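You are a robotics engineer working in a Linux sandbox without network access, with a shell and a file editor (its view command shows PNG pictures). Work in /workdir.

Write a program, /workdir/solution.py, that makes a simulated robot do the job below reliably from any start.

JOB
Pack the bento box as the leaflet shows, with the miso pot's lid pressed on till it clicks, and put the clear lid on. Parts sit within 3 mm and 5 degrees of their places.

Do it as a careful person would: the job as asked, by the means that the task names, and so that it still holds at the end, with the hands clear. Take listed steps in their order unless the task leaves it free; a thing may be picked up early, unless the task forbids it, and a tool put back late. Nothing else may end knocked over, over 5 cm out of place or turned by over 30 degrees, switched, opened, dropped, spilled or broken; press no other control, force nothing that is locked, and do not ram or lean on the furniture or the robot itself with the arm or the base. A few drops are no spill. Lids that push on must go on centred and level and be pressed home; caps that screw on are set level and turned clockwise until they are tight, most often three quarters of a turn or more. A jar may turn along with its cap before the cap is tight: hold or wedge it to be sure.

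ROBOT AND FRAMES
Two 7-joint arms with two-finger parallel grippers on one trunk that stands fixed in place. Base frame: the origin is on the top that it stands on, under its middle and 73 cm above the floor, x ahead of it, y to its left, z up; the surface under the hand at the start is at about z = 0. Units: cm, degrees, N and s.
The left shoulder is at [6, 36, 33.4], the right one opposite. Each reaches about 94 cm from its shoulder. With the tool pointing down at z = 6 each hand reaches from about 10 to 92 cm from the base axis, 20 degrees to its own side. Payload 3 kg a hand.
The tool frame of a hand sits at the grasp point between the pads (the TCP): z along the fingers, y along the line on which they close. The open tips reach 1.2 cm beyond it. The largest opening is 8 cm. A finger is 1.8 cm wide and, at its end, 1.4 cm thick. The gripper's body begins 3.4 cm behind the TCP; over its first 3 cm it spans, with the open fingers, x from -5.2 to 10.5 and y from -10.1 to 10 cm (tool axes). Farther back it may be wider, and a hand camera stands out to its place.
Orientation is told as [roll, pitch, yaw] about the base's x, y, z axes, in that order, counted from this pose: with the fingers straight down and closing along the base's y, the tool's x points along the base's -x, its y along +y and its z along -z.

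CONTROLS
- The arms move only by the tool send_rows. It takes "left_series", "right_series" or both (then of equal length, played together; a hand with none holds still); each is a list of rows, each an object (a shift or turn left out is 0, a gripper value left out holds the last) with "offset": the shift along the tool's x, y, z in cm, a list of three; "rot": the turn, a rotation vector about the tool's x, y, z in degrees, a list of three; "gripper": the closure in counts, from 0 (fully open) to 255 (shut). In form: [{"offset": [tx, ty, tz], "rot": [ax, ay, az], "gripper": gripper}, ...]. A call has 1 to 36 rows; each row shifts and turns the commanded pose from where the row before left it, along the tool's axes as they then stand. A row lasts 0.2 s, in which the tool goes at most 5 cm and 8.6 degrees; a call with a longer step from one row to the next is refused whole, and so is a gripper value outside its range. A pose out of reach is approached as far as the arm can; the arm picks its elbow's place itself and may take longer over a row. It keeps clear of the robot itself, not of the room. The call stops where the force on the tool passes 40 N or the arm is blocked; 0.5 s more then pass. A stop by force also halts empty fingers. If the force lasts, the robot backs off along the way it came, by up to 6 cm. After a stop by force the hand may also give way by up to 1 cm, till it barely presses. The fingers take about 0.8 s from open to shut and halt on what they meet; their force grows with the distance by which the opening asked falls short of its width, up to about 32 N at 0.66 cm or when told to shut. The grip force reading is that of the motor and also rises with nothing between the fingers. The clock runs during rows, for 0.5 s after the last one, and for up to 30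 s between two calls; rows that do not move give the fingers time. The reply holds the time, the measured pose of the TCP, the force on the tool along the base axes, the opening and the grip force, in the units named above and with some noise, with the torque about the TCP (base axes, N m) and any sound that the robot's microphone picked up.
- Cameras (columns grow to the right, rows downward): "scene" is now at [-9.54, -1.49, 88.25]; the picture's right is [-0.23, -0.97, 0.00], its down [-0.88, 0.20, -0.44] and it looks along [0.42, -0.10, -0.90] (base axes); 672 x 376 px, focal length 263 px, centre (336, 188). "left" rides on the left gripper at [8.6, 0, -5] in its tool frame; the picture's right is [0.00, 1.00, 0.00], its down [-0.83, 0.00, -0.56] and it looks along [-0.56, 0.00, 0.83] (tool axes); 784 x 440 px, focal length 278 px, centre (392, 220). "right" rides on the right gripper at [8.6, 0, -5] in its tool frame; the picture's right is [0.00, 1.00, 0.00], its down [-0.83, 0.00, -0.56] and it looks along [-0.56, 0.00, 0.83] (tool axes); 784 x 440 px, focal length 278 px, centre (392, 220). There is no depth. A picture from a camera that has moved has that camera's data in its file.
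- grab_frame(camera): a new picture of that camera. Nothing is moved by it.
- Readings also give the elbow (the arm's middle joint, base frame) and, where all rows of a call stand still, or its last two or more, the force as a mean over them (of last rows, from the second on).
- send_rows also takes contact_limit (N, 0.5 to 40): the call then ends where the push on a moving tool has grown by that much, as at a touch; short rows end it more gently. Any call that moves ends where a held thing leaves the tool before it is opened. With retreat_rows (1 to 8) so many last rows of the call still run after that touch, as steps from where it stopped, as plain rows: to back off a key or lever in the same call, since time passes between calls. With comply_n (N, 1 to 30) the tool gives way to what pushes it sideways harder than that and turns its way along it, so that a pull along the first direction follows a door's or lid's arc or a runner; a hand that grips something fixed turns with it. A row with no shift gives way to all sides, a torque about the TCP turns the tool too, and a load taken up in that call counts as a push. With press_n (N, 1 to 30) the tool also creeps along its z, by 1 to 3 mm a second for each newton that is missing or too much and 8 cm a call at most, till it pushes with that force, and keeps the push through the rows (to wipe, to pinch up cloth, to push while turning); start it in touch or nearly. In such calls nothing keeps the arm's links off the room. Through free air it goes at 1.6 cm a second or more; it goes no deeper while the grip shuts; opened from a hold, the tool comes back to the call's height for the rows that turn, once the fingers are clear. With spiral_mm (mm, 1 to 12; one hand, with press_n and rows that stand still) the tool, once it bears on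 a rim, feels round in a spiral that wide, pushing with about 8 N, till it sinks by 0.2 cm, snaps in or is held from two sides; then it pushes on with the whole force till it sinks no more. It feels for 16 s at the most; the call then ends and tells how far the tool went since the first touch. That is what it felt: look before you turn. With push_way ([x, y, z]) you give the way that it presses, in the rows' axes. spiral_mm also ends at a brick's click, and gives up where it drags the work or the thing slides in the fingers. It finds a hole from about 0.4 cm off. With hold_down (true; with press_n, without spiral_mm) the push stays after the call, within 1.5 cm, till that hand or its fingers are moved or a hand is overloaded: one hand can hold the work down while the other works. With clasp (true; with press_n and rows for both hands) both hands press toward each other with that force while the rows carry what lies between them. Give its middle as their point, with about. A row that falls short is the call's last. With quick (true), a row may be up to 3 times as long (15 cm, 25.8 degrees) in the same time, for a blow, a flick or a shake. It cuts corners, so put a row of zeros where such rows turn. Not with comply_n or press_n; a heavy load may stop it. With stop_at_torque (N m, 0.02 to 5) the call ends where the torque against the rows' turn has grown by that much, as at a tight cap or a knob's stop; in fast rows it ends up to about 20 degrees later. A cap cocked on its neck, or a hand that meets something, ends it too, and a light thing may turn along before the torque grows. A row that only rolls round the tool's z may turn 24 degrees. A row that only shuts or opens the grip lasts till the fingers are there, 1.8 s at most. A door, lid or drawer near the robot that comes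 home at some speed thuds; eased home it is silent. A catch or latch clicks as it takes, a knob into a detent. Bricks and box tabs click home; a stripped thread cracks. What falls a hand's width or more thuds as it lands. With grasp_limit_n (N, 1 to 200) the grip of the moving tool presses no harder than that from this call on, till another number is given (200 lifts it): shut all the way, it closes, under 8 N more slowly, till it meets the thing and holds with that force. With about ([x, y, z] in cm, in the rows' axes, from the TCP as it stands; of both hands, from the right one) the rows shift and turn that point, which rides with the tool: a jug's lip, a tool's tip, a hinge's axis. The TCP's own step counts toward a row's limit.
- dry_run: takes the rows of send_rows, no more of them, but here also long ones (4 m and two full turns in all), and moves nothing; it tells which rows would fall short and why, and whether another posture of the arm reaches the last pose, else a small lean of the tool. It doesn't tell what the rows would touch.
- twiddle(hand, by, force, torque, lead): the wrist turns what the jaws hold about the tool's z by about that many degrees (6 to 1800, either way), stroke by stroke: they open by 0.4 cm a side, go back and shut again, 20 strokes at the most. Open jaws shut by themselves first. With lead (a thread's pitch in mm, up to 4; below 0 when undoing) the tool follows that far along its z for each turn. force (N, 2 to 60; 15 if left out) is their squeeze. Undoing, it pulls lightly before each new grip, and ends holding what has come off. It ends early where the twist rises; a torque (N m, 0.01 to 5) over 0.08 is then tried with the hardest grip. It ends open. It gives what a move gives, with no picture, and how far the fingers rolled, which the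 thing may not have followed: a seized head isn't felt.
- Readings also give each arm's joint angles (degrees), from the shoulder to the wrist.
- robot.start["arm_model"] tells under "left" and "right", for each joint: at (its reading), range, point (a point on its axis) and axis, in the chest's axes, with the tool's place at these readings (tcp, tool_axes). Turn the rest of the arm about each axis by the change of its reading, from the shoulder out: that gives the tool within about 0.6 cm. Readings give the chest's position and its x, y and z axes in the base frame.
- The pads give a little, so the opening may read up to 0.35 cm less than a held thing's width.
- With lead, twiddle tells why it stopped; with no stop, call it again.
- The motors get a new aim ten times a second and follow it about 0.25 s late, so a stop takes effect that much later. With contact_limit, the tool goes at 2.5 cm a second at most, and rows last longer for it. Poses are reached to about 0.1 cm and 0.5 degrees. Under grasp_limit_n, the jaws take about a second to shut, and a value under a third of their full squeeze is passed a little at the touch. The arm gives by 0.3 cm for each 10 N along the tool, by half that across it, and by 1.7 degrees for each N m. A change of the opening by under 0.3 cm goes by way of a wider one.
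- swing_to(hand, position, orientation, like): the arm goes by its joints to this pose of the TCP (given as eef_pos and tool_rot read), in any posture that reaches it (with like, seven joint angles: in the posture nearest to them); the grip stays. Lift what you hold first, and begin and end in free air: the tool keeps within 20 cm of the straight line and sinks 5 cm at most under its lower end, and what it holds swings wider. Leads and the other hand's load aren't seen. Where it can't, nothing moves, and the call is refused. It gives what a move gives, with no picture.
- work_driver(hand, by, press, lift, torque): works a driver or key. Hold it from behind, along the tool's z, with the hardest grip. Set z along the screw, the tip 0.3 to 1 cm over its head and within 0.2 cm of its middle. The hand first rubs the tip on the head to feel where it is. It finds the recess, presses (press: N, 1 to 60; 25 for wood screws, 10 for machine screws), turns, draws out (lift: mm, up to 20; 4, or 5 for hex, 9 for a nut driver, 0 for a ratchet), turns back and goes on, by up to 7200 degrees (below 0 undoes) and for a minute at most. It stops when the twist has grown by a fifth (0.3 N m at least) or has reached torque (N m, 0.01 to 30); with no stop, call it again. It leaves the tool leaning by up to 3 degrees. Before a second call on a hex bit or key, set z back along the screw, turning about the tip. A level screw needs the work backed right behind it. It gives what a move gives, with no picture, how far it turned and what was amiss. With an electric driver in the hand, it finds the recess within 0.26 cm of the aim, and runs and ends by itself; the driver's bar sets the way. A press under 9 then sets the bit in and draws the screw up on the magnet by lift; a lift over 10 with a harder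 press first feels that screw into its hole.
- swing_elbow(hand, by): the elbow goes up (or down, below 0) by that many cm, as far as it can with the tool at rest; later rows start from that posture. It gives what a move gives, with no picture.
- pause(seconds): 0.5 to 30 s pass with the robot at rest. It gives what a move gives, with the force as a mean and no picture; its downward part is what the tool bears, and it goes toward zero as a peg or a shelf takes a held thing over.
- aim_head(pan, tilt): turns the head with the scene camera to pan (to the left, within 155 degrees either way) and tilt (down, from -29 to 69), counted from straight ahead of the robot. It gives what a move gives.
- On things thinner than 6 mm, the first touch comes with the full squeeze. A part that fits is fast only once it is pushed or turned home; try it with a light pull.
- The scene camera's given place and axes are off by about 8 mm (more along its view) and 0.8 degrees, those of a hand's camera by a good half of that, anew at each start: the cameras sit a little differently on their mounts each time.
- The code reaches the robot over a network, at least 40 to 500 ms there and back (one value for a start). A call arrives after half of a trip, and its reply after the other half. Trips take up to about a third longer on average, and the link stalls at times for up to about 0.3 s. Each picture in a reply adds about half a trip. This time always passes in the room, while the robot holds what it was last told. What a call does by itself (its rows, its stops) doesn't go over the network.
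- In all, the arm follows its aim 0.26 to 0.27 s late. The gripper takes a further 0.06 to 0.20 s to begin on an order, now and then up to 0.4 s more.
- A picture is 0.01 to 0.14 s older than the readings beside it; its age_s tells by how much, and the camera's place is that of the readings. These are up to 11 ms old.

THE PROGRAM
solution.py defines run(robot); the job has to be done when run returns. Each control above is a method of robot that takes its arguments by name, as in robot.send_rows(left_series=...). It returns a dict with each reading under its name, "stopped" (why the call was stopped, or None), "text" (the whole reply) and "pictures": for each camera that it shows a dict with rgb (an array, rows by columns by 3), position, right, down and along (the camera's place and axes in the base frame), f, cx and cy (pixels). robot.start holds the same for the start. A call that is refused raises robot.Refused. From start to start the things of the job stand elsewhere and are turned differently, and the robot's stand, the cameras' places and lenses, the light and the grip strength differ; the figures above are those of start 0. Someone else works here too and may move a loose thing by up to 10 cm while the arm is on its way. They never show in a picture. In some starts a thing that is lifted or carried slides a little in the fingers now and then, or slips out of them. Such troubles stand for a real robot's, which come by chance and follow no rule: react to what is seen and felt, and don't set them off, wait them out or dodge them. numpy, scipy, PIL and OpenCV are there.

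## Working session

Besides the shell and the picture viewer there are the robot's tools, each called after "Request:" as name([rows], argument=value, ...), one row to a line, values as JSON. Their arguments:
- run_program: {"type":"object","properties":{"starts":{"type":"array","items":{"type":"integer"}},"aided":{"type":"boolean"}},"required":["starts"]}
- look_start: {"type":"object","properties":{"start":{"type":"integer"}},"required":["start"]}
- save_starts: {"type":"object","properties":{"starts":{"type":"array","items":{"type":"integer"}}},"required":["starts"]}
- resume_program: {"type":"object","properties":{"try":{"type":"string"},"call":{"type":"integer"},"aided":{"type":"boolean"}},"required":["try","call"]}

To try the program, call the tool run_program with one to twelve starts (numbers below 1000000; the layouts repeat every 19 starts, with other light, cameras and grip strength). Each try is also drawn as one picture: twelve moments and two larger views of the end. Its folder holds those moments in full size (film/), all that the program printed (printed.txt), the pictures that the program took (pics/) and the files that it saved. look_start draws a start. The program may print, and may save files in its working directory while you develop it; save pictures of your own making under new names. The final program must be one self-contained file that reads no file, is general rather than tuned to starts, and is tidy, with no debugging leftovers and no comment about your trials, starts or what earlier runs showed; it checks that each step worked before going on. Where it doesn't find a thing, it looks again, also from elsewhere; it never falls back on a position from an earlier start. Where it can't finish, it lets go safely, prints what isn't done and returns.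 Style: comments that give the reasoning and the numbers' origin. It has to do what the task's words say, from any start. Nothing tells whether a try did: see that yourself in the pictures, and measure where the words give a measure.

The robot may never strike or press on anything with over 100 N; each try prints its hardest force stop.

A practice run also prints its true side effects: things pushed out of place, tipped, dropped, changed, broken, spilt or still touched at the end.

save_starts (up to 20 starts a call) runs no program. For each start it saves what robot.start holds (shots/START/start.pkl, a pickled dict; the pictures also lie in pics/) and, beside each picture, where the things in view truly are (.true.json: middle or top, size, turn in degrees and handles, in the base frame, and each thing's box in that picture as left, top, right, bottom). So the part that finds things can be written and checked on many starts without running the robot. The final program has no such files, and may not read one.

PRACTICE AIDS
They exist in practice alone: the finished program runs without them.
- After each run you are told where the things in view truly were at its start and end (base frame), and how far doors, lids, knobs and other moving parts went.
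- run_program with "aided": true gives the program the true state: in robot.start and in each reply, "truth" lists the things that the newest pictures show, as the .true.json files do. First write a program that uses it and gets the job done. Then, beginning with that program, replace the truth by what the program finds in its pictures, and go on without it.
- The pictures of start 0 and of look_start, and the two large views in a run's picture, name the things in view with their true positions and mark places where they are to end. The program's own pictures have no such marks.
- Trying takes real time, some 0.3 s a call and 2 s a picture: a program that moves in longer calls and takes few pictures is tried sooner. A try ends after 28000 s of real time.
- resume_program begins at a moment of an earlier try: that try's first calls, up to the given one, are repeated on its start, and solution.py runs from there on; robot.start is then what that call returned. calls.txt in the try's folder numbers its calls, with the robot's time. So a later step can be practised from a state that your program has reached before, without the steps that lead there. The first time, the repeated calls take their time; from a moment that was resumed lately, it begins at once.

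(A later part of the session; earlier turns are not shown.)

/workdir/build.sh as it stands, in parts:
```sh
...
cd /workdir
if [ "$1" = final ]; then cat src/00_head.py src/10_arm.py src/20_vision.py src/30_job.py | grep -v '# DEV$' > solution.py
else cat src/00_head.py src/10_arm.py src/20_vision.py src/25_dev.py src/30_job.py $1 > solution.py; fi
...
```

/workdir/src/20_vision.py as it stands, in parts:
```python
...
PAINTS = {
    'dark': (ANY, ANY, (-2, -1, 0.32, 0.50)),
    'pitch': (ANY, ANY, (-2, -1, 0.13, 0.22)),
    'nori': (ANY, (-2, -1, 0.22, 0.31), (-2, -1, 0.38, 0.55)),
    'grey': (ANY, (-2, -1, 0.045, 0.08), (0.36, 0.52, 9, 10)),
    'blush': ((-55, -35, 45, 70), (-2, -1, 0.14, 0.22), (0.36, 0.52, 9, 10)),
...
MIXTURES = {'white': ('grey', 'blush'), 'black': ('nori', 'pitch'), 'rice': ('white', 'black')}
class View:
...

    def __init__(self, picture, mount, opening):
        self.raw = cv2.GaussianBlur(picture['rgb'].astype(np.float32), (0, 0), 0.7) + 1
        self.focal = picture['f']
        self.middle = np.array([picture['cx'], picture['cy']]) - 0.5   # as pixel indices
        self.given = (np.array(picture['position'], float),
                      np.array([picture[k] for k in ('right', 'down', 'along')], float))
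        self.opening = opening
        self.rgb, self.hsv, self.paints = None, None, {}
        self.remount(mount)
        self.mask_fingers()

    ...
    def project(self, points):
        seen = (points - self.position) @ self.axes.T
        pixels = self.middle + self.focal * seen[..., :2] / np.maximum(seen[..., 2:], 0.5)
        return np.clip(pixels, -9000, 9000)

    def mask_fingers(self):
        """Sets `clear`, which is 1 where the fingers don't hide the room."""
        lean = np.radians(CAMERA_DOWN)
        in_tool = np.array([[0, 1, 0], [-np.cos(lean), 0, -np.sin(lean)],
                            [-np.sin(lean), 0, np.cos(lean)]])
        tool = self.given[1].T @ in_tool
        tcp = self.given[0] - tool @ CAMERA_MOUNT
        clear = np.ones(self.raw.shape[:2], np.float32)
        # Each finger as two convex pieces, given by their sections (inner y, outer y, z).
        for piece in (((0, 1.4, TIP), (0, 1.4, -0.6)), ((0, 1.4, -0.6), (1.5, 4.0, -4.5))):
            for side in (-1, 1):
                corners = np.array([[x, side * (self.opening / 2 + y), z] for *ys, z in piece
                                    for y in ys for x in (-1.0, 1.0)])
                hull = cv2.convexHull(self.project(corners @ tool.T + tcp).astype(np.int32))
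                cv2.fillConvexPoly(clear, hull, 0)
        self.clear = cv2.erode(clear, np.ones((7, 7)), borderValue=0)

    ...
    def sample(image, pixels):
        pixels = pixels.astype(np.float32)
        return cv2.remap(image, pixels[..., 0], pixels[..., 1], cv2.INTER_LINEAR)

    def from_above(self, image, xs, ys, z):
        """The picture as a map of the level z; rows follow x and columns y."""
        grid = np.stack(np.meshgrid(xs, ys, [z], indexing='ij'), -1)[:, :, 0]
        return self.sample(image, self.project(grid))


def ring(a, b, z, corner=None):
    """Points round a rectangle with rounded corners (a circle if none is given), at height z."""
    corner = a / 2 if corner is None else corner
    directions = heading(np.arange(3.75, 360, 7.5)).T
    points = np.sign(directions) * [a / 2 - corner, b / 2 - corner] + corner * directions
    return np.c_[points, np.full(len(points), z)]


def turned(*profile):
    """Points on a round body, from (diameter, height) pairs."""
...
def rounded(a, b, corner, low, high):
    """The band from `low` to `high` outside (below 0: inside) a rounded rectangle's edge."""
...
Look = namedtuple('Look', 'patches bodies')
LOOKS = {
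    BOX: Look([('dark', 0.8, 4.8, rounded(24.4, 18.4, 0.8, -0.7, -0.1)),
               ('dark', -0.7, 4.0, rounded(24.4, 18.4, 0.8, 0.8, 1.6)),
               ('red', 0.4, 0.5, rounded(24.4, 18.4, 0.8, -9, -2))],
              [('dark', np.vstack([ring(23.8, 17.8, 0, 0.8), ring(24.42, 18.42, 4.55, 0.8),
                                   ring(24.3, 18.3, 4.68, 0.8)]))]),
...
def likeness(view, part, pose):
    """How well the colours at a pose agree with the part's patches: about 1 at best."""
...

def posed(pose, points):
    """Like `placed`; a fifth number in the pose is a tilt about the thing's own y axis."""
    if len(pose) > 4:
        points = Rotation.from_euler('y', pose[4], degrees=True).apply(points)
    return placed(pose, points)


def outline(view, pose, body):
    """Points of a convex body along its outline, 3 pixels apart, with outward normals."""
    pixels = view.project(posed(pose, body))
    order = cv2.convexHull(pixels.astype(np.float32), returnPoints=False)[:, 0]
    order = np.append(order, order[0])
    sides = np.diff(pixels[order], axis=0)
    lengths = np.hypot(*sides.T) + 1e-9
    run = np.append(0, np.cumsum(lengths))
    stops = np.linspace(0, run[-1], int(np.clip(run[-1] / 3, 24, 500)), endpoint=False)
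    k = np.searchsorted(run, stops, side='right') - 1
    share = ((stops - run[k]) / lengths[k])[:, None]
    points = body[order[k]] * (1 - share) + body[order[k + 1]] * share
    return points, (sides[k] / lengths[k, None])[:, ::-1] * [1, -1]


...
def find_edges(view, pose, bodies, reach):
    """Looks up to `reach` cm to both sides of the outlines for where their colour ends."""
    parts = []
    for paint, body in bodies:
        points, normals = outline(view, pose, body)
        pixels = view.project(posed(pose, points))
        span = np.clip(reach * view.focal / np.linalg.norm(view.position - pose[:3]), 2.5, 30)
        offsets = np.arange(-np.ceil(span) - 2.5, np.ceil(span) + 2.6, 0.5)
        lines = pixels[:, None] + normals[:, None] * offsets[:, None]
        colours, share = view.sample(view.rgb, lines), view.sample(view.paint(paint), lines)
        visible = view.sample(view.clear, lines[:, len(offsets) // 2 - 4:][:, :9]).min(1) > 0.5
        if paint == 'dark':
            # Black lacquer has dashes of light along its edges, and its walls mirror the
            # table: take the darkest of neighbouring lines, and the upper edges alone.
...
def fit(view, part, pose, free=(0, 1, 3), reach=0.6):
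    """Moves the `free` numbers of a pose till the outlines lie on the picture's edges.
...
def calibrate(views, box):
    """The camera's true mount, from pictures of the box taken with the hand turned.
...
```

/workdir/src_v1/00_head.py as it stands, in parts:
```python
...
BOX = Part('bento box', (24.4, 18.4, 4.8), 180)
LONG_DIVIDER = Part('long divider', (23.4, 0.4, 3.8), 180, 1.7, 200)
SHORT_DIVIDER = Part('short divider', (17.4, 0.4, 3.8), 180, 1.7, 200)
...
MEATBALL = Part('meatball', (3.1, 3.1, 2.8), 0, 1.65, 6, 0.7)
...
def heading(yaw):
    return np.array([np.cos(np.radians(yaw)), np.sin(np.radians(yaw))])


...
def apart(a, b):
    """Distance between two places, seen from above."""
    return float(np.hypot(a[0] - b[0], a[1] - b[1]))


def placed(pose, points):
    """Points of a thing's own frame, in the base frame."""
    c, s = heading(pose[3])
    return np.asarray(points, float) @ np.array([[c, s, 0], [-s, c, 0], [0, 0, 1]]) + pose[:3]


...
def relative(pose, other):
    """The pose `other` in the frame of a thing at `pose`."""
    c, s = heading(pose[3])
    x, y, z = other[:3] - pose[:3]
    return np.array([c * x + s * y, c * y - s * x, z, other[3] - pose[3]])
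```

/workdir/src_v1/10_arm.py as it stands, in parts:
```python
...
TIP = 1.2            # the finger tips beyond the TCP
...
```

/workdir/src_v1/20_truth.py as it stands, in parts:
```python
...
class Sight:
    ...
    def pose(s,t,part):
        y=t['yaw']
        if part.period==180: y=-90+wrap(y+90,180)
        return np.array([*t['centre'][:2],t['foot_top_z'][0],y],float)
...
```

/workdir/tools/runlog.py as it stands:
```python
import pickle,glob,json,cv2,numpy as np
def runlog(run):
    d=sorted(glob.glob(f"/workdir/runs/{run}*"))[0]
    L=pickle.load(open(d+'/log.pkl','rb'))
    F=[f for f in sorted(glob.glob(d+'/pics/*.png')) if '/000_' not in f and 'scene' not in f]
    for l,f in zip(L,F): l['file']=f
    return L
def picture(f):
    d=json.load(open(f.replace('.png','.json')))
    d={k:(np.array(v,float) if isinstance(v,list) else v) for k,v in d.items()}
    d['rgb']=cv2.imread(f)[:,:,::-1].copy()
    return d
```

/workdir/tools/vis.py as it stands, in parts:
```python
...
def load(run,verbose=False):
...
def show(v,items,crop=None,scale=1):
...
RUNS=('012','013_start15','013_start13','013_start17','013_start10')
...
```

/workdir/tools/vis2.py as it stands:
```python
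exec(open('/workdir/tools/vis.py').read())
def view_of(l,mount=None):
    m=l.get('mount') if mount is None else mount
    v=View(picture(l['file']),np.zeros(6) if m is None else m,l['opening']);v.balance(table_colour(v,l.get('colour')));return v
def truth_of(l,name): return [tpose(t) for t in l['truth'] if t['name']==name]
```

View /tmp/a.png

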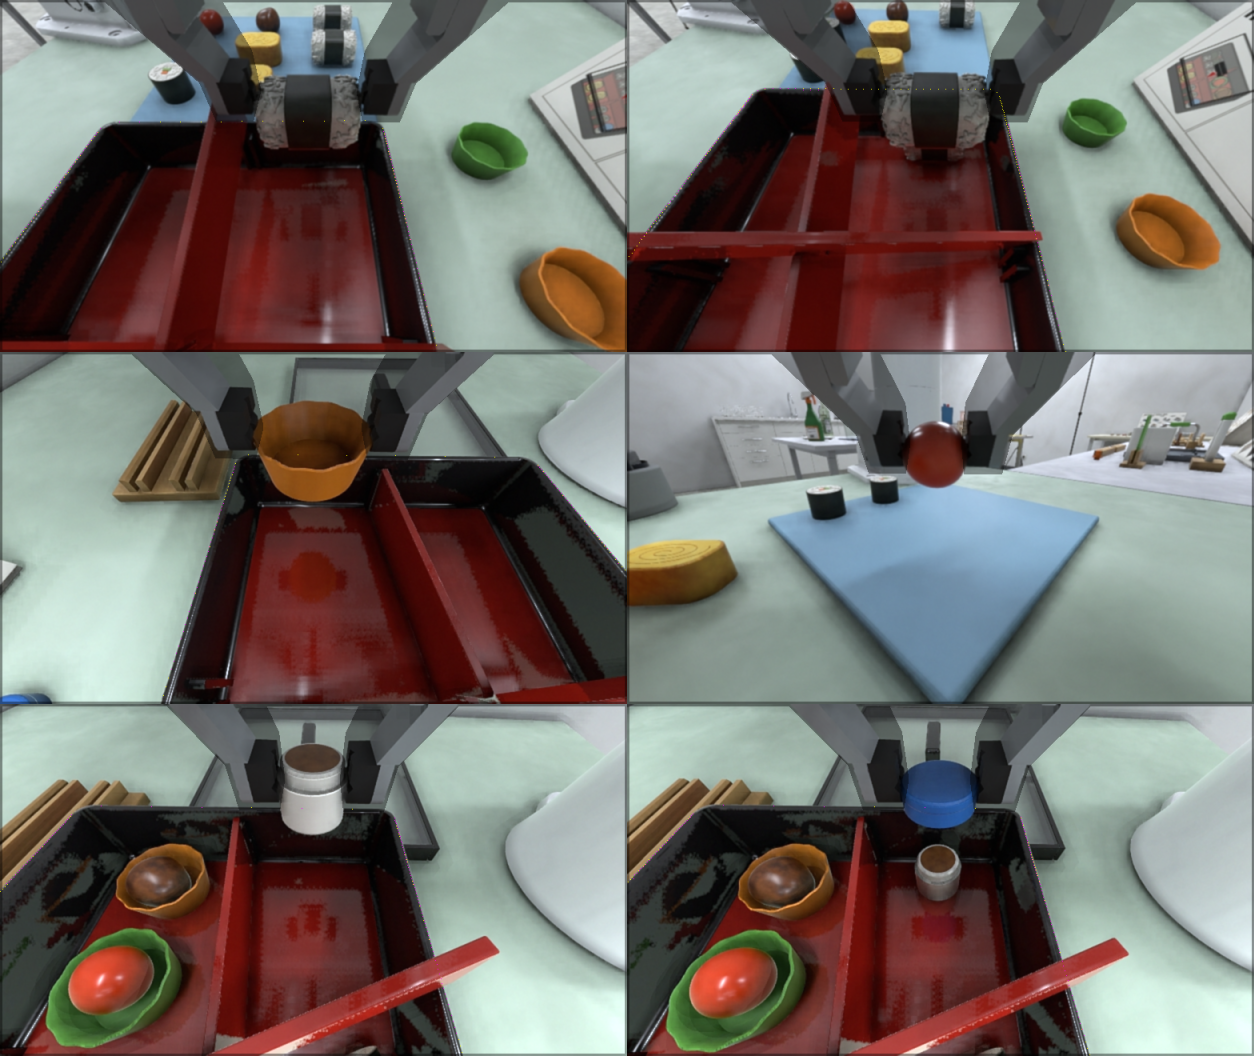

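```bash
cd /workdir && python3 - <<'E'
def sub(f,a,b,n=1):
    s=open(f).read();assert s.count(a)>=1,(f,a);open(f,'w').write(s.replace(a,b) if n==0 else s.replace(a,b,n))
V='src/20_vision.py'
sub(V,"""    def __init__(self, picture, mount, opening):""","""    def __init__(self, picture, mount, opening, holding=False):""")
sub(V,"        self.opening = opening\n","        self.opening, self.holding = opening, holding\n")
sub(V,'''"""Sets `clear`, which is 1 where the fingers don't hide the room."""''','''"""Sets `clear`, which is 1 where the fingers and their load don't hide the room."""''')
sub(V,"""        for piece in (((0, 1.4, TIP), (0, 1.4, -0.6)), ((0, 1.4, -0.6), (1.5, 4.0, -4.5))):
            for side in (-1, 1):
                corners = np.array([[x, side * (self.opening / 2 + y), z] for *ys, z in piece
                                    for y in ys for x in (-1.0, 1.0)])
                hull = cv2.convexHull(self.project(corners @ tool.T + tcp).astype(np.int32))
                cv2.fillConvexPoly(clear, hull, 0)
""","""        pieces = [[[x, side * (self.opening / 2 + y), z] for *ys, z in piece for y in ys for x in (-1, 1)]
                  for piece in (((0, 1.4, TIP), (0, 1.4, -0.6)), ((0, 1.4, -0.6), (1.5, 4.0, -4.5)))
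                  for side in (-1, 1)]
        if self.holding:
            pieces.append(list(product((-1.7, 1.7), (-self.opening / 2, self.opening / 2), (-0.5, 3.3))))
        for corners in pieces:
            hull = cv2.convexHull(self.project(np.array(corners) @ tool.T + tcp).astype(np.int32))
            cv2.fillConvexPoly(clear, hull, 0)
""")
sub(V,"""    points = np.sign(directions) * [a / 2 - corner, b / 2 - corner] + corner * directions
""","""    points = np.sign(directions) * [a / 2 - corner, b / 2 - corner] + corner * directions
    if a > 10:
        # A long side may pass behind the camera; it needs points on its visible part.
        points = np.vstack(np.linspace(points, np.roll(points, 1, 0), 10, endpoint=False))
""")
sub(V,"""    pixels = view.project(posed(pose, body))
    order""","""    body = body[(placed(pose, body) - view.position) @ view.axes[2] > 2]
    if len(body) < 3:
        return np.zeros((0, 3)), np.zeros((0, 2))
    pixels = view.project(placed(pose, body))
    order""")
sub(V,"int(np.clip(run[-1] / 3, 24, 500))","int(max(run[-1] / 3, 24))")
sub(V,"""    return points, (sides[k] / lengths[k, None])[:, ::-1] * [1, -1]""","""    within = (np.abs(view.project(placed(pose, points)) - view.middle) < view.middle).all(1)
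    return points[within], (sides[k] / lengths[k, None])[within, ::-1] * [1, -1]""")
sub(V,"""def posed(pose, points):
    \"\"\"Like `placed`; a fifth number in the pose is a tilt about the thing's own y axis.\"\"\"
    if len(pose) > 4:
        points = Rotation.from_euler('y', pose[4], degrees=True).apply(points)
    return placed(pose, points)


""","")
sub(V,"posed(","placed(",0)
sub(V,"""    parts = []
    for paint, body in bodies:
        points, normals = outline(view, pose, body)
""","""    parts = [[np.zeros((0, n)) for n in (3, 2, 2, 3)]]
    for paint, body in bodies:
        points, normals = outline(view, pose, body)
        if not len(points):
            continue
""")
E
sed -i 's/posed(/placed(/g' tools/vis.py
sed -i "s/l\['opening'\]);v.balance(table_colour(v,l.get/l['opening'],l['tag'] in ('bring','carry'));v.balance(table_colour(v,l.get/" tools/vis2.py
cat > /tmp/a.py <<'E'
exec(open('/workdir/tools/vis2.py').read())
L=runlog('015_start1')
for i,l in enumerate(L):
    if l['tag'] in('bring','pack_one') and truth_of(l,'bento box'):
        v=view_of(l);q,s=fit(v,BOX,l['box'],reach=0.4);e=q-truth_of(l,'bento box')[0];print(i,l['tag'][:2],(q-l['box'])[[0,1,3]] if l['tag']=='bring' else '','%.1f %.2f;'%(np.hypot(*e[:2]),s),end=' ')
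print()
for run,sl in (('015_start1',slice(1,6)),('014_start15',None),('014_start3',None)):
    L=runlog(run)
    for side in ('right','left'):
        C=[l for l in (L[sl] if sl else L) if l['side']==side and l['tag'].startswith('calib')][:5]
        if not C: continue
        t0=time.time();m,b,q=calibrate([view_of(l,np.zeros(6)) for l in C],truth_of(C[0],'bento box')[0]+[.3,.3,0,.5]);print(run,side,m,b-truth_of(C[0],'bento box')[0],'%.2f %.1fs'%(q,time.time()-t0))
E
python3 /tmp/a.py
```

```text
12 br [ 0.03  0.1  -0.15] 0.1 0.85; 14 pa  0.1 0.97; 20 br [-0.02 -0.02 -0.03] 0.1 0.89; 22 pa  0.2 0.95; 25 br [0.02 0.06 0.26] 0.1 0.74; 26 pa  0.2 0.97; 29 br [-0.03  0.11  0.09] 0.1 0.91; 30 pa  0.2 0.94; 33 br [-0.04  0.06  0.14] 0.1 0.65; 34 pa  0.2 0.83; 37 br [-0.04 -0.01  2.24] 3.7 0.00; 38 br [0.38 0.09 1.75] 4.5 0.00; 39 pa  4.7 0.00; 42 br [ 0.56  0.61 -3.59] 10.0 0.19; 43 br [ 0.64 -3.44 -3.36] 5.9 0.00; 44 pa  0.2 0.98; 52 br [-0.01 -0.03 -0.17] 0.2 0.82; 53 pa  0.0 0.88; 56 br [-0.08 -0.05 -0.13] 0.1 0.46; 57 pa  0.1 0.90; 60 br [-0.14  0.01  0.24] 0.3 0.55; 61 pa  0.2 0.86; 65 br [0. 0. 0.] 0.2 0.00; 68 br [ 0.04  0.   -0.06] 0.1 0.45; 69 pa  0.1 0.91; 73 br [0. 0. 0.] 0.1 0.00; 76 br [ 0.32 -2.36  1.58] 0.2 0.95; 77 br [0.13 0.42 1.53] 2.6 0.00; 78 pa  2.9 0.01; 82 br [0. 0. 0.] 2.9 0.00; 85 br [ 0.08 -0.99  0.88] 5.3 0.12; 86 br [-0.    0.12  0.85] 6.4 0.00; 87 pa  6.7 0.02; 90 br [0.   0.01 0.29] 0.1 0.87; 91 pa  0.1 0.74; 94 br [-0.   -0.    0.18] 0.1 0.79; 97 pa  0.1 0.73; 
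015_start1 right [-0.24  0.27 -0.25 -0.47 -0.14 -0.23] [-0.12 -0.17  0.   -0.41] 0.57 0.5s
014_start15 right [-0.27 -0.49  1.01 -0.42  0.26 -0.64] [-0.08  0.08  0.   -0.01] 0.62 0.4s
014_start15 left [-0.64 -0.23 -0.7  -0.16  0.17 -0.34] [-0.1  -0.01  0.    0.02] 0.64 0.4s
014_start3 right [ 0.91 -0.27 -0.18 -0.51  0.22  0.12] [-0.09 -0.11  0.   -0.04] 0.46 0.4s
014_start3 left [-0.18 -0.2   0.32 -0.06  0.37 -0.16] [ 0.02 -0.12  0.    0.02] 0.61 0.3s
```

```bash
cd /workdir && cat > /tmp/a.py <<'E'
exec(open('/workdir/tools/vis2.py').read())
L=runlog('015_start1');ims=[]
for i,part in ((7,LONG_DIVIDER),(9,LONG_DIVIDER),(15,SHORT_DIVIDER),(16,SHORT_DIVIDER)):
    l=L[i];v=view_of(l);t=truth_of(l,part.name)[0];q,s=fit(v,part,t);print(i,q-t,s,likeness(v,part,q))
    im=show(v,[(part,q)],(q,350),2);ims.append(im[230:470])
cv2.imwrite('/tmp/a.png',np.vstack([np.hstack(ims[k:k+2]) for k in (0,2)]))
E
python3 /tmp/a.py
```

```text
7 [-0.07 -0.17  0.    0.2 ] 0.5271317829457365 0.8344188
9 [-0.04 -0.11  0.    0.13] 0.5575221238938053 0.7368077
15 [-0.07 -0.11  0.    0.49] 0.5352941176470588 0.7469924
16 [-0.05 -0.09  0.    0.15] 0.5973154362416108 0.45818418
```

View /tmp/a.png

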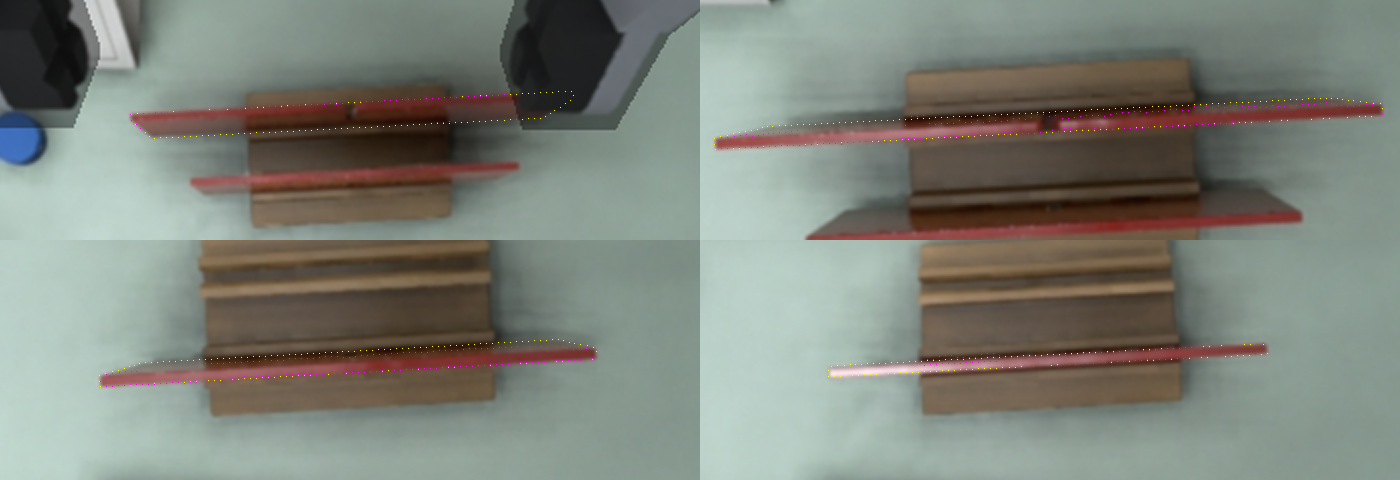

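```bash
cd /workdir && cat > /tmp/a.py <<'E'
exec(open('/workdir/tools/vis2.py').read())
PAINTS['sheen']=((-40,-25,8,16),(0.06,0.12,2,3),(0.85,1.05,9,10));MIXTURES['lacquer']=('red','sheen')
S=[]
for l in runlog('015_start1')[6:19]: l['view']=view_of(l);S.append(l)
for r in RUNS:
    try: S+=[l for l in load(r) if l['tag']!='calib'][:14]
    except Exception as e: print(r,e)
old={p:LOOKS[p] for p in (LONG_DIVIDER,SHORT_DIVIDER)}
def variant(p,k):
    L=p.size[0]
    if k==0: return old[p]
    pat=[('lacquer',1,3.8,rounded(L,0.36,0,-9,0)),('lacquer',-0.5,3.8,lambda x,y:(abs(abs(x)-L/2-1.5)<1)&(abs(y)<0.4)),('lacquer',-0.5,3.4,lambda x,y:(abs(x)<L/2)&(abs(abs(y)-1.8)<0.3))]
    return Look(pat,[('lacquer',ring(L,0.4,3.8,0.01))])
for k in (0,1):
    R=[]
    for l in S:
        v=l['view']
        for p in old:
            LOOKS[p]=variant(p,k)
            for t in truth_of(l,p.name):
                if abs(t[2]-1)>.15 or v.position[2]<20 or apart(t,v.position)>0.45*v.position[2]: continue
                q,s=fit(v,p,t+[.15,.15,0,.5]);e=relative(t,q);R.append([e[0],e[1],e[3],s,likeness(v,p,q),v.position[2]])
    R=np.array(R);print(k,len(R),'mean',R.mean(0),'std',R.std(0));print(np.sort(R[:,3]*np.minimum(R[:,4],1)));print(R[:,0])
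E
python3 /tmp/a.py
```

```text
0 14 mean [-0.   -0.03  0.21  0.61  0.77 31.54] std [0.15 0.08 0.41 0.11 0.12 4.26]
[0.28 0.36 0.4  0.4  0.41 0.42 0.42 0.42 0.43 0.45 0.47 0.64 0.71 0.83]
[ 0.17  0.12  0.13  0.11  0.11  0.09  0.18  0.   -0.06 -0.09 -0.28 -0.19 -0.21 -0.11]
1 14 mean [-0.   -0.05  0.13  0.91  0.89 31.54] std [0.15 0.07 0.32 0.07 0.08 4.26]
[0.6  0.71 0.73 0.73 0.79 0.8  0.8  0.81 0.84 0.85 0.86 0.9  0.93 0.98]
[ 0.16  0.11  0.14  0.12  0.11  0.12  0.15  0.02 -0.07 -0.09 -0.24 -0.19 -0.25 -0.16]
```

```bash
cd /workdir && cat > /tmp/a.py <<'E'
exec(open('/workdir/tools/vis2.py').read())
S=[]
L=runlog('015_start1')
for i in (61,69,91,97): L[i]['view']=view_of(L[i]);S.append(L[i])
for l in load('012'):
    t=truth_of(l,'meatball');b=truth_of(l,'bento box')
    if t and b and apart(t[0],b[0])<12 and t[0][2]<1.5 and apart(t[0],l['view'].position)<0.45*l['view'].position[2]: S.append(l)
ims=[]
for l in S[:8]:
    v=l['view'];t=truth_of(l,'meatball')[0];t[2]=0.9
    s=np.arange(-3,3,0.02);im=v.from_above(v.rgb,t[0]+s,t[1]+s,2.3)
    h=v.from_above(v.hsv,t[0]+s,t[1]+s,2.3)
    a=np.clip(im*230,0,255).astype(np.uint8)[...,::-1]
    g=lambda x,lo,hi:cv2.cvtColor(np.clip((x-lo)/(hi-lo)*255,0,255).astype(np.uint8),cv2.COLOR_GRAY2BGR)
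    ims.append(cv2.resize(np.vstack([a,g(h[...,0],5,40),g(h[...,1],0.3,1)]),None,fx=.6,fy=.6,interpolation=cv2.INTER_AREA))
    print(v.position-t[:3],[ '%s %.2f'%(q-t,s) for q,s in [fit(v,MEATBALL,t,(0,1))]],likeness(v,MEATBALL,t))
cv2.imwrite('/tmp/a.png',np.hstack(ims))
E
python3 /tmp/a.py
```

```text
[ 0.34 -0.34 21.62] ['[-0.04  0.5   0.    0.  ] 0.58'] 0.5538405
[ 0.23  5.13 21.44] ['[0.07 0.55 0.   0.  ] 0.47'] 0.74989796
[-8.74 -1.03 20.6 ] ['[0.19 0.   0.   0.  ] 0.64'] 0.7428138
[-8.69 -1.04 20.53] ['[ 0.17 -0.02  0.    0.  ] 0.71'] 0.7348983
[-3.87  3.6  23.31] ['[-0.02  0.29  0.    0.  ] 0.52'] 0.49805847
[-0.46 -3.57 14.68] ['[ 0.05 -0.1   0.    0.  ] 0.28'] 0.70346
[-3.6   6.25 23.28] ['[-0.22  0.06  0.    0.  ] 0.39'] 0.50809556
[-8.36  6.26 23.42] ['[0.13 0.17 0.   0.  ] 0.49'] 0.4763566
```

View /tmp/a.png

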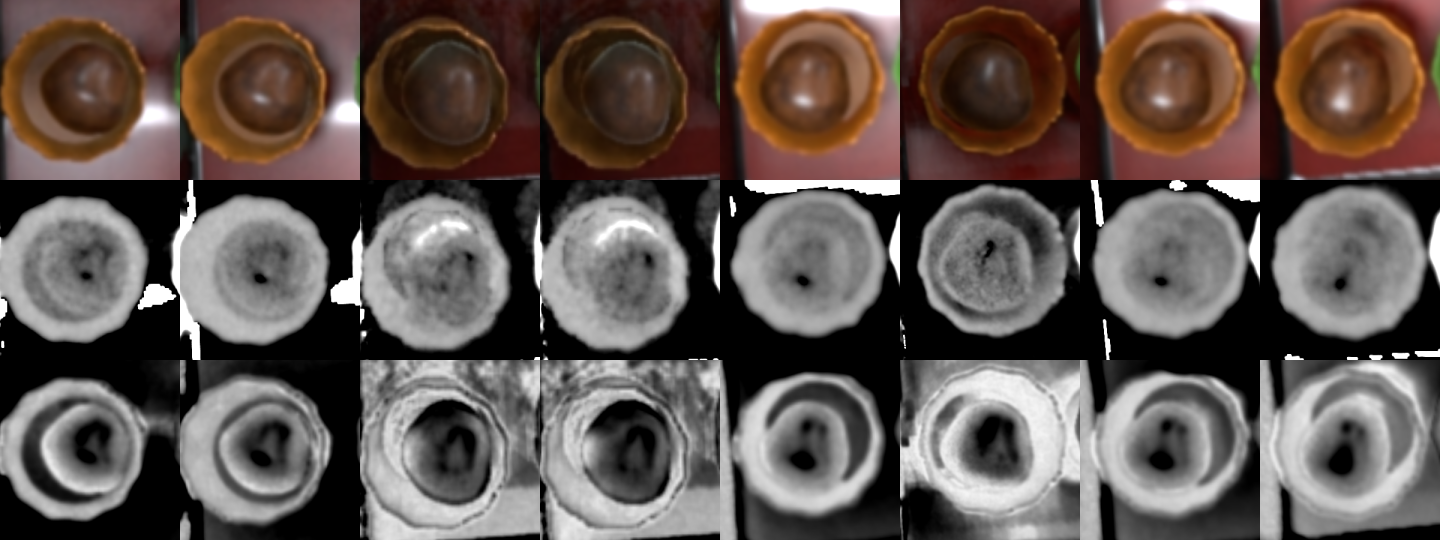

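```bash
cd /workdir && cat > /tmp/a.py <<'E'
exec(open('/workdir/tools/vis2.py').read())
for run in ('015_start1','012'):
  for ball_,cup in (('meatball','orange side cup'),('cherry tomato','green side cup')):
    o=[]
    for i,l in enumerate(runlog(run)):
        m=[t for t in l['truth'] if t['name']==ball_];c=truth_of(l,cup)
        if m and c and apart(m[0]['centre'],c[0])<2 and m[0]['centre'][2]<3: o.append('%d:(%.1f %.1f z%.1f t%d y%d)'%(i,*(m[0]['centre'][:2]-c[0][:2]),m[0]['centre'][2],m[0]['tilt'],m[0]['yaw']))
    print(run,ball_,' '.join(o[:14]))
print(m[0])
E
python3 /tmp/a.py
```

```text
015_start1 meatball 61:(-0.1 0.4 z2.3 t10 y-114) 62:(-0.1 0.4 z2.3 t10 y-114) 63:(-0.1 0.4 z2.3 t10 y-114) 64:(-0.1 0.4 z2.3 t10 y-114) 65:(-0.1 0.4 z2.3 t10 y-114) 66:(-0.1 0.4 z2.3 t10 y-114) 67:(-0.1 0.4 z2.3 t10 y-114) 68:(-0.1 0.4 z2.3 t10 y-114) 69:(-0.1 0.4 z2.3 t10 y-114) 70:(-0.1 0.4 z2.3 t10 y-114) 71:(-0.1 0.4 z2.3 t10 y-114) 72:(-0.1 0.4 z2.3 t10 y-114) 73:(-0.1 0.4 z2.3 t10 y-114) 74:(-0.1 0.4 z2.3 t10 y-114)
015_start1 cherry tomato 69:(0.2 -0.2 z2.2 t0 y-84) 70:(0.2 -0.2 z2.2 t0 y-84) 71:(0.2 -0.2 z2.2 t0 y-84) 72:(0.2 -0.2 z2.2 t0 y-84) 73:(0.2 -0.2 z2.2 t0 y-84) 74:(0.2 -0.2 z2.2 t0 y-84) 75:(0.2 -0.2 z2.2 t0 y-84) 76:(0.2 -0.1 z2.2 t0 y-83) 77:(0.2 -0.1 z2.2 t0 y-83) 78:(0.2 -0.1 z2.2 t0 y-83) 79:(0.2 -0.1 z2.2 t0 y-83) 80:(0.2 -0.1 z2.2 t0 y-83) 81:(0.2 -0.1 z2.2 t0 y-83) 82:(0.2 -0.1 z2.2 t0 y-83)
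012 meatball 51:(0.2 -0.1 z2.3 t0 y-100) 52:(0.2 -0.1 z2.3 t0 y-100) 53:(0.2 -0.1 z2.3 t0 y-100) 54:(0.2 -0.1 z2.3 t0 y-100) 55:(0.2 -0.1 z2.3 t0 y-100) 56:(0.2 -0.1 z2.3 t0 y-100) 57:(0.2 -0.1 z2.3 t0 y-100) 58:(0.2 -0.1 z2.3 t0 y-100) 59:(0.2 -0.2 z2.3 t0 y-100) 60:(0.2 -0.2 z2.3 t0 y-100) 61:(0.2 -0.2 z2.3 t0 y-100) 62:(0.2 -0.2 z2.3 t0 y-100) 63:(0.2 -0.2 z2.3 t0 y-100) 64:(0.2 -0.2 z2.3 t0 y-100)
012 cherry tomato 55:(0.2 0.1 z2.2 t0 y-130) 56:(0.2 0.1 z2.2 t0 y-130) 57:(0.2 0.1 z2.2 t0 y-130) 58:(0.2 0.1 z2.2 t0 y-130) 59:(0.2 0.1 z2.2 t0 y-130) 60:(0.2 0.1 z2.2 t0 y-130) 61:(0.2 0.1 z2.2 t0 y-130) 62:(0.2 0.1 z2.2 t0 y-130) 63:(0.2 0.1 z2.2 t0 y-130) 64:(0.2 0.1 z2.2 t0 y-130) 65:(0.2 0.1 z2.2 t0 y-130) 66:(0.2 0.1 z2.2 t0 y-130) 67:(0.2 0.1 z2.2 t0 y-130) 68:(0.2 0.1 z2.2 t0 y-130)
{'name': 'cherry tomato', 'centre': [36.3, -6.1, 2.2], 'size': [2.9, 2.9, 2.6], 'yaw': -130.0, 'tilt': 0, 'foot_top_z': [0.9, 3.5]}
```

```bash
cd /workdir && cat > /tmp/a.py <<'E'
exec(open('/workdir/tools/vis2.py').read())
def lump(view,pose,cap=0.04):
    steps=np.arange(-0.9,0.91,0.05);radii=np.arange(1.16,1.8,0.07);ways=heading(np.arange(0,360,10)).T
    middles=pose[:2]+np.stack(np.meshgrid(steps,steps),-1).reshape(-1,2)
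    spots=middles[:,None,None]+ways[:,None]*radii[:,None]
    spots=np.concatenate([spots,np.full((*spots.shape[:-1],1),pose[2]+1.4)],-1)
    c=np.sqrt(view.sample(view.rgb,view.project(spots).reshape(len(middles),-1,2))).reshape(*spots.shape)
    st=np.linalg.norm(c[:,:,2:]-c[:,:,:-2],axis=3)
    st=np.minimum(st/cap,1)*np.exp(-.5*((radii[1:-1]-1.46)/.16)**2)
    score=st.max(2).mean(1)
    w=np.maximum(score-0.93*score.max(),0)
    return np.r_[w@middles/w.sum(),pose[2:]],score.max(),score.reshape(len(steps),-1)
S=[]
L=runlog('015_start1')
for i in (61,69,91,97): L[i]['view']=view_of(L[i]);S.append(L[i])
for l in load('012'):
    t=truth_of(l,'meatball');b=truth_of(l,'bento box')
    if t and b and apart(t[0],b[0])<12 and t[0][2]<1.5 and apart(t[0],l['view'].position)<0.45*l['view'].position[2]: S.append(l)
ims=[]
for l in S[:9]:
    v=l['view'];t=truth_of(l,'meatball')[0];t[2]=0.9
    print(v.position-t[:3],[ '%s %.2f'%((q-t)[:2],s) for cap in (.03,.05,.09) for q,s,_ in [lump(v,t,cap)]])
    q,s,sc=lump(v,t,.05);s=np.arange(-3,3,0.02);a=np.clip(v.from_above(v.rgb,q[0]+s,q[1]+s,2.3)*260,0,255).astype(np.uint8)[...,::-1].copy();cv2.circle(a,(150,150),73,(0,255,255),1)
    ims.append(cv2.resize(np.vstack([a,cv2.cvtColor(cv2.resize((sc.T*255).astype(np.uint8),(300,300)),cv2.COLOR_GRAY2BGR)]),None,fx=.55,fy=.55,interpolation=cv2.INTER_AREA))
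cv2.imwrite('/tmp/a.png',np.hstack(ims))
E
python3 /tmp/a.py
```

```text
[ 0.34 -0.34 21.62] ['[-0.05  0.03] 0.99', '[-0.09  0.18] 0.99', '[0.12 0.23] 0.95']
[ 0.23  5.13 21.44] ['[-0.01  0.09] 0.99', '[0.01 0.24] 0.99', '[0.07 0.28] 0.96']
[-8.74 -1.03 20.6 ] ['[-0.01  0.07] 0.99', '[0.06 0.17] 0.96', '[ 0.09 -0.03] 0.91']
[-8.69 -1.04 20.53] ['[0.03 0.07] 0.99', '[0.17 0.24] 0.97', '[0.18 0.02] 0.90']
[-3.87  3.6  23.31] ['[-0.07 -0.03] 0.99', '[-0.16 -0.09] 0.99', '[-0.43  0.03] 0.93']
[-0.46 -3.57 14.68] ['[ 0.02 -0.01] 0.99', '[ 0.02 -0.04] 0.99', '[-0.11 -0.06] 0.94']
[-3.6   6.25 23.28] ['[-0.05  0.01] 0.99', '[-0.1  -0.01] 0.99', '[-0.14 -0.05] 0.94']
[-8.36  6.26 23.42] ['[-0.03 -0.02] 0.99', '[-0.07 -0.07] 0.99', '[-0.34  0.19] 0.92']
[-8.13  4.6  23.5 ] ['[-0.04 -0.03] 0.99', '[-0.06 -0.1 ] 0.99', '[-0.4   0.09] 0.92']
```

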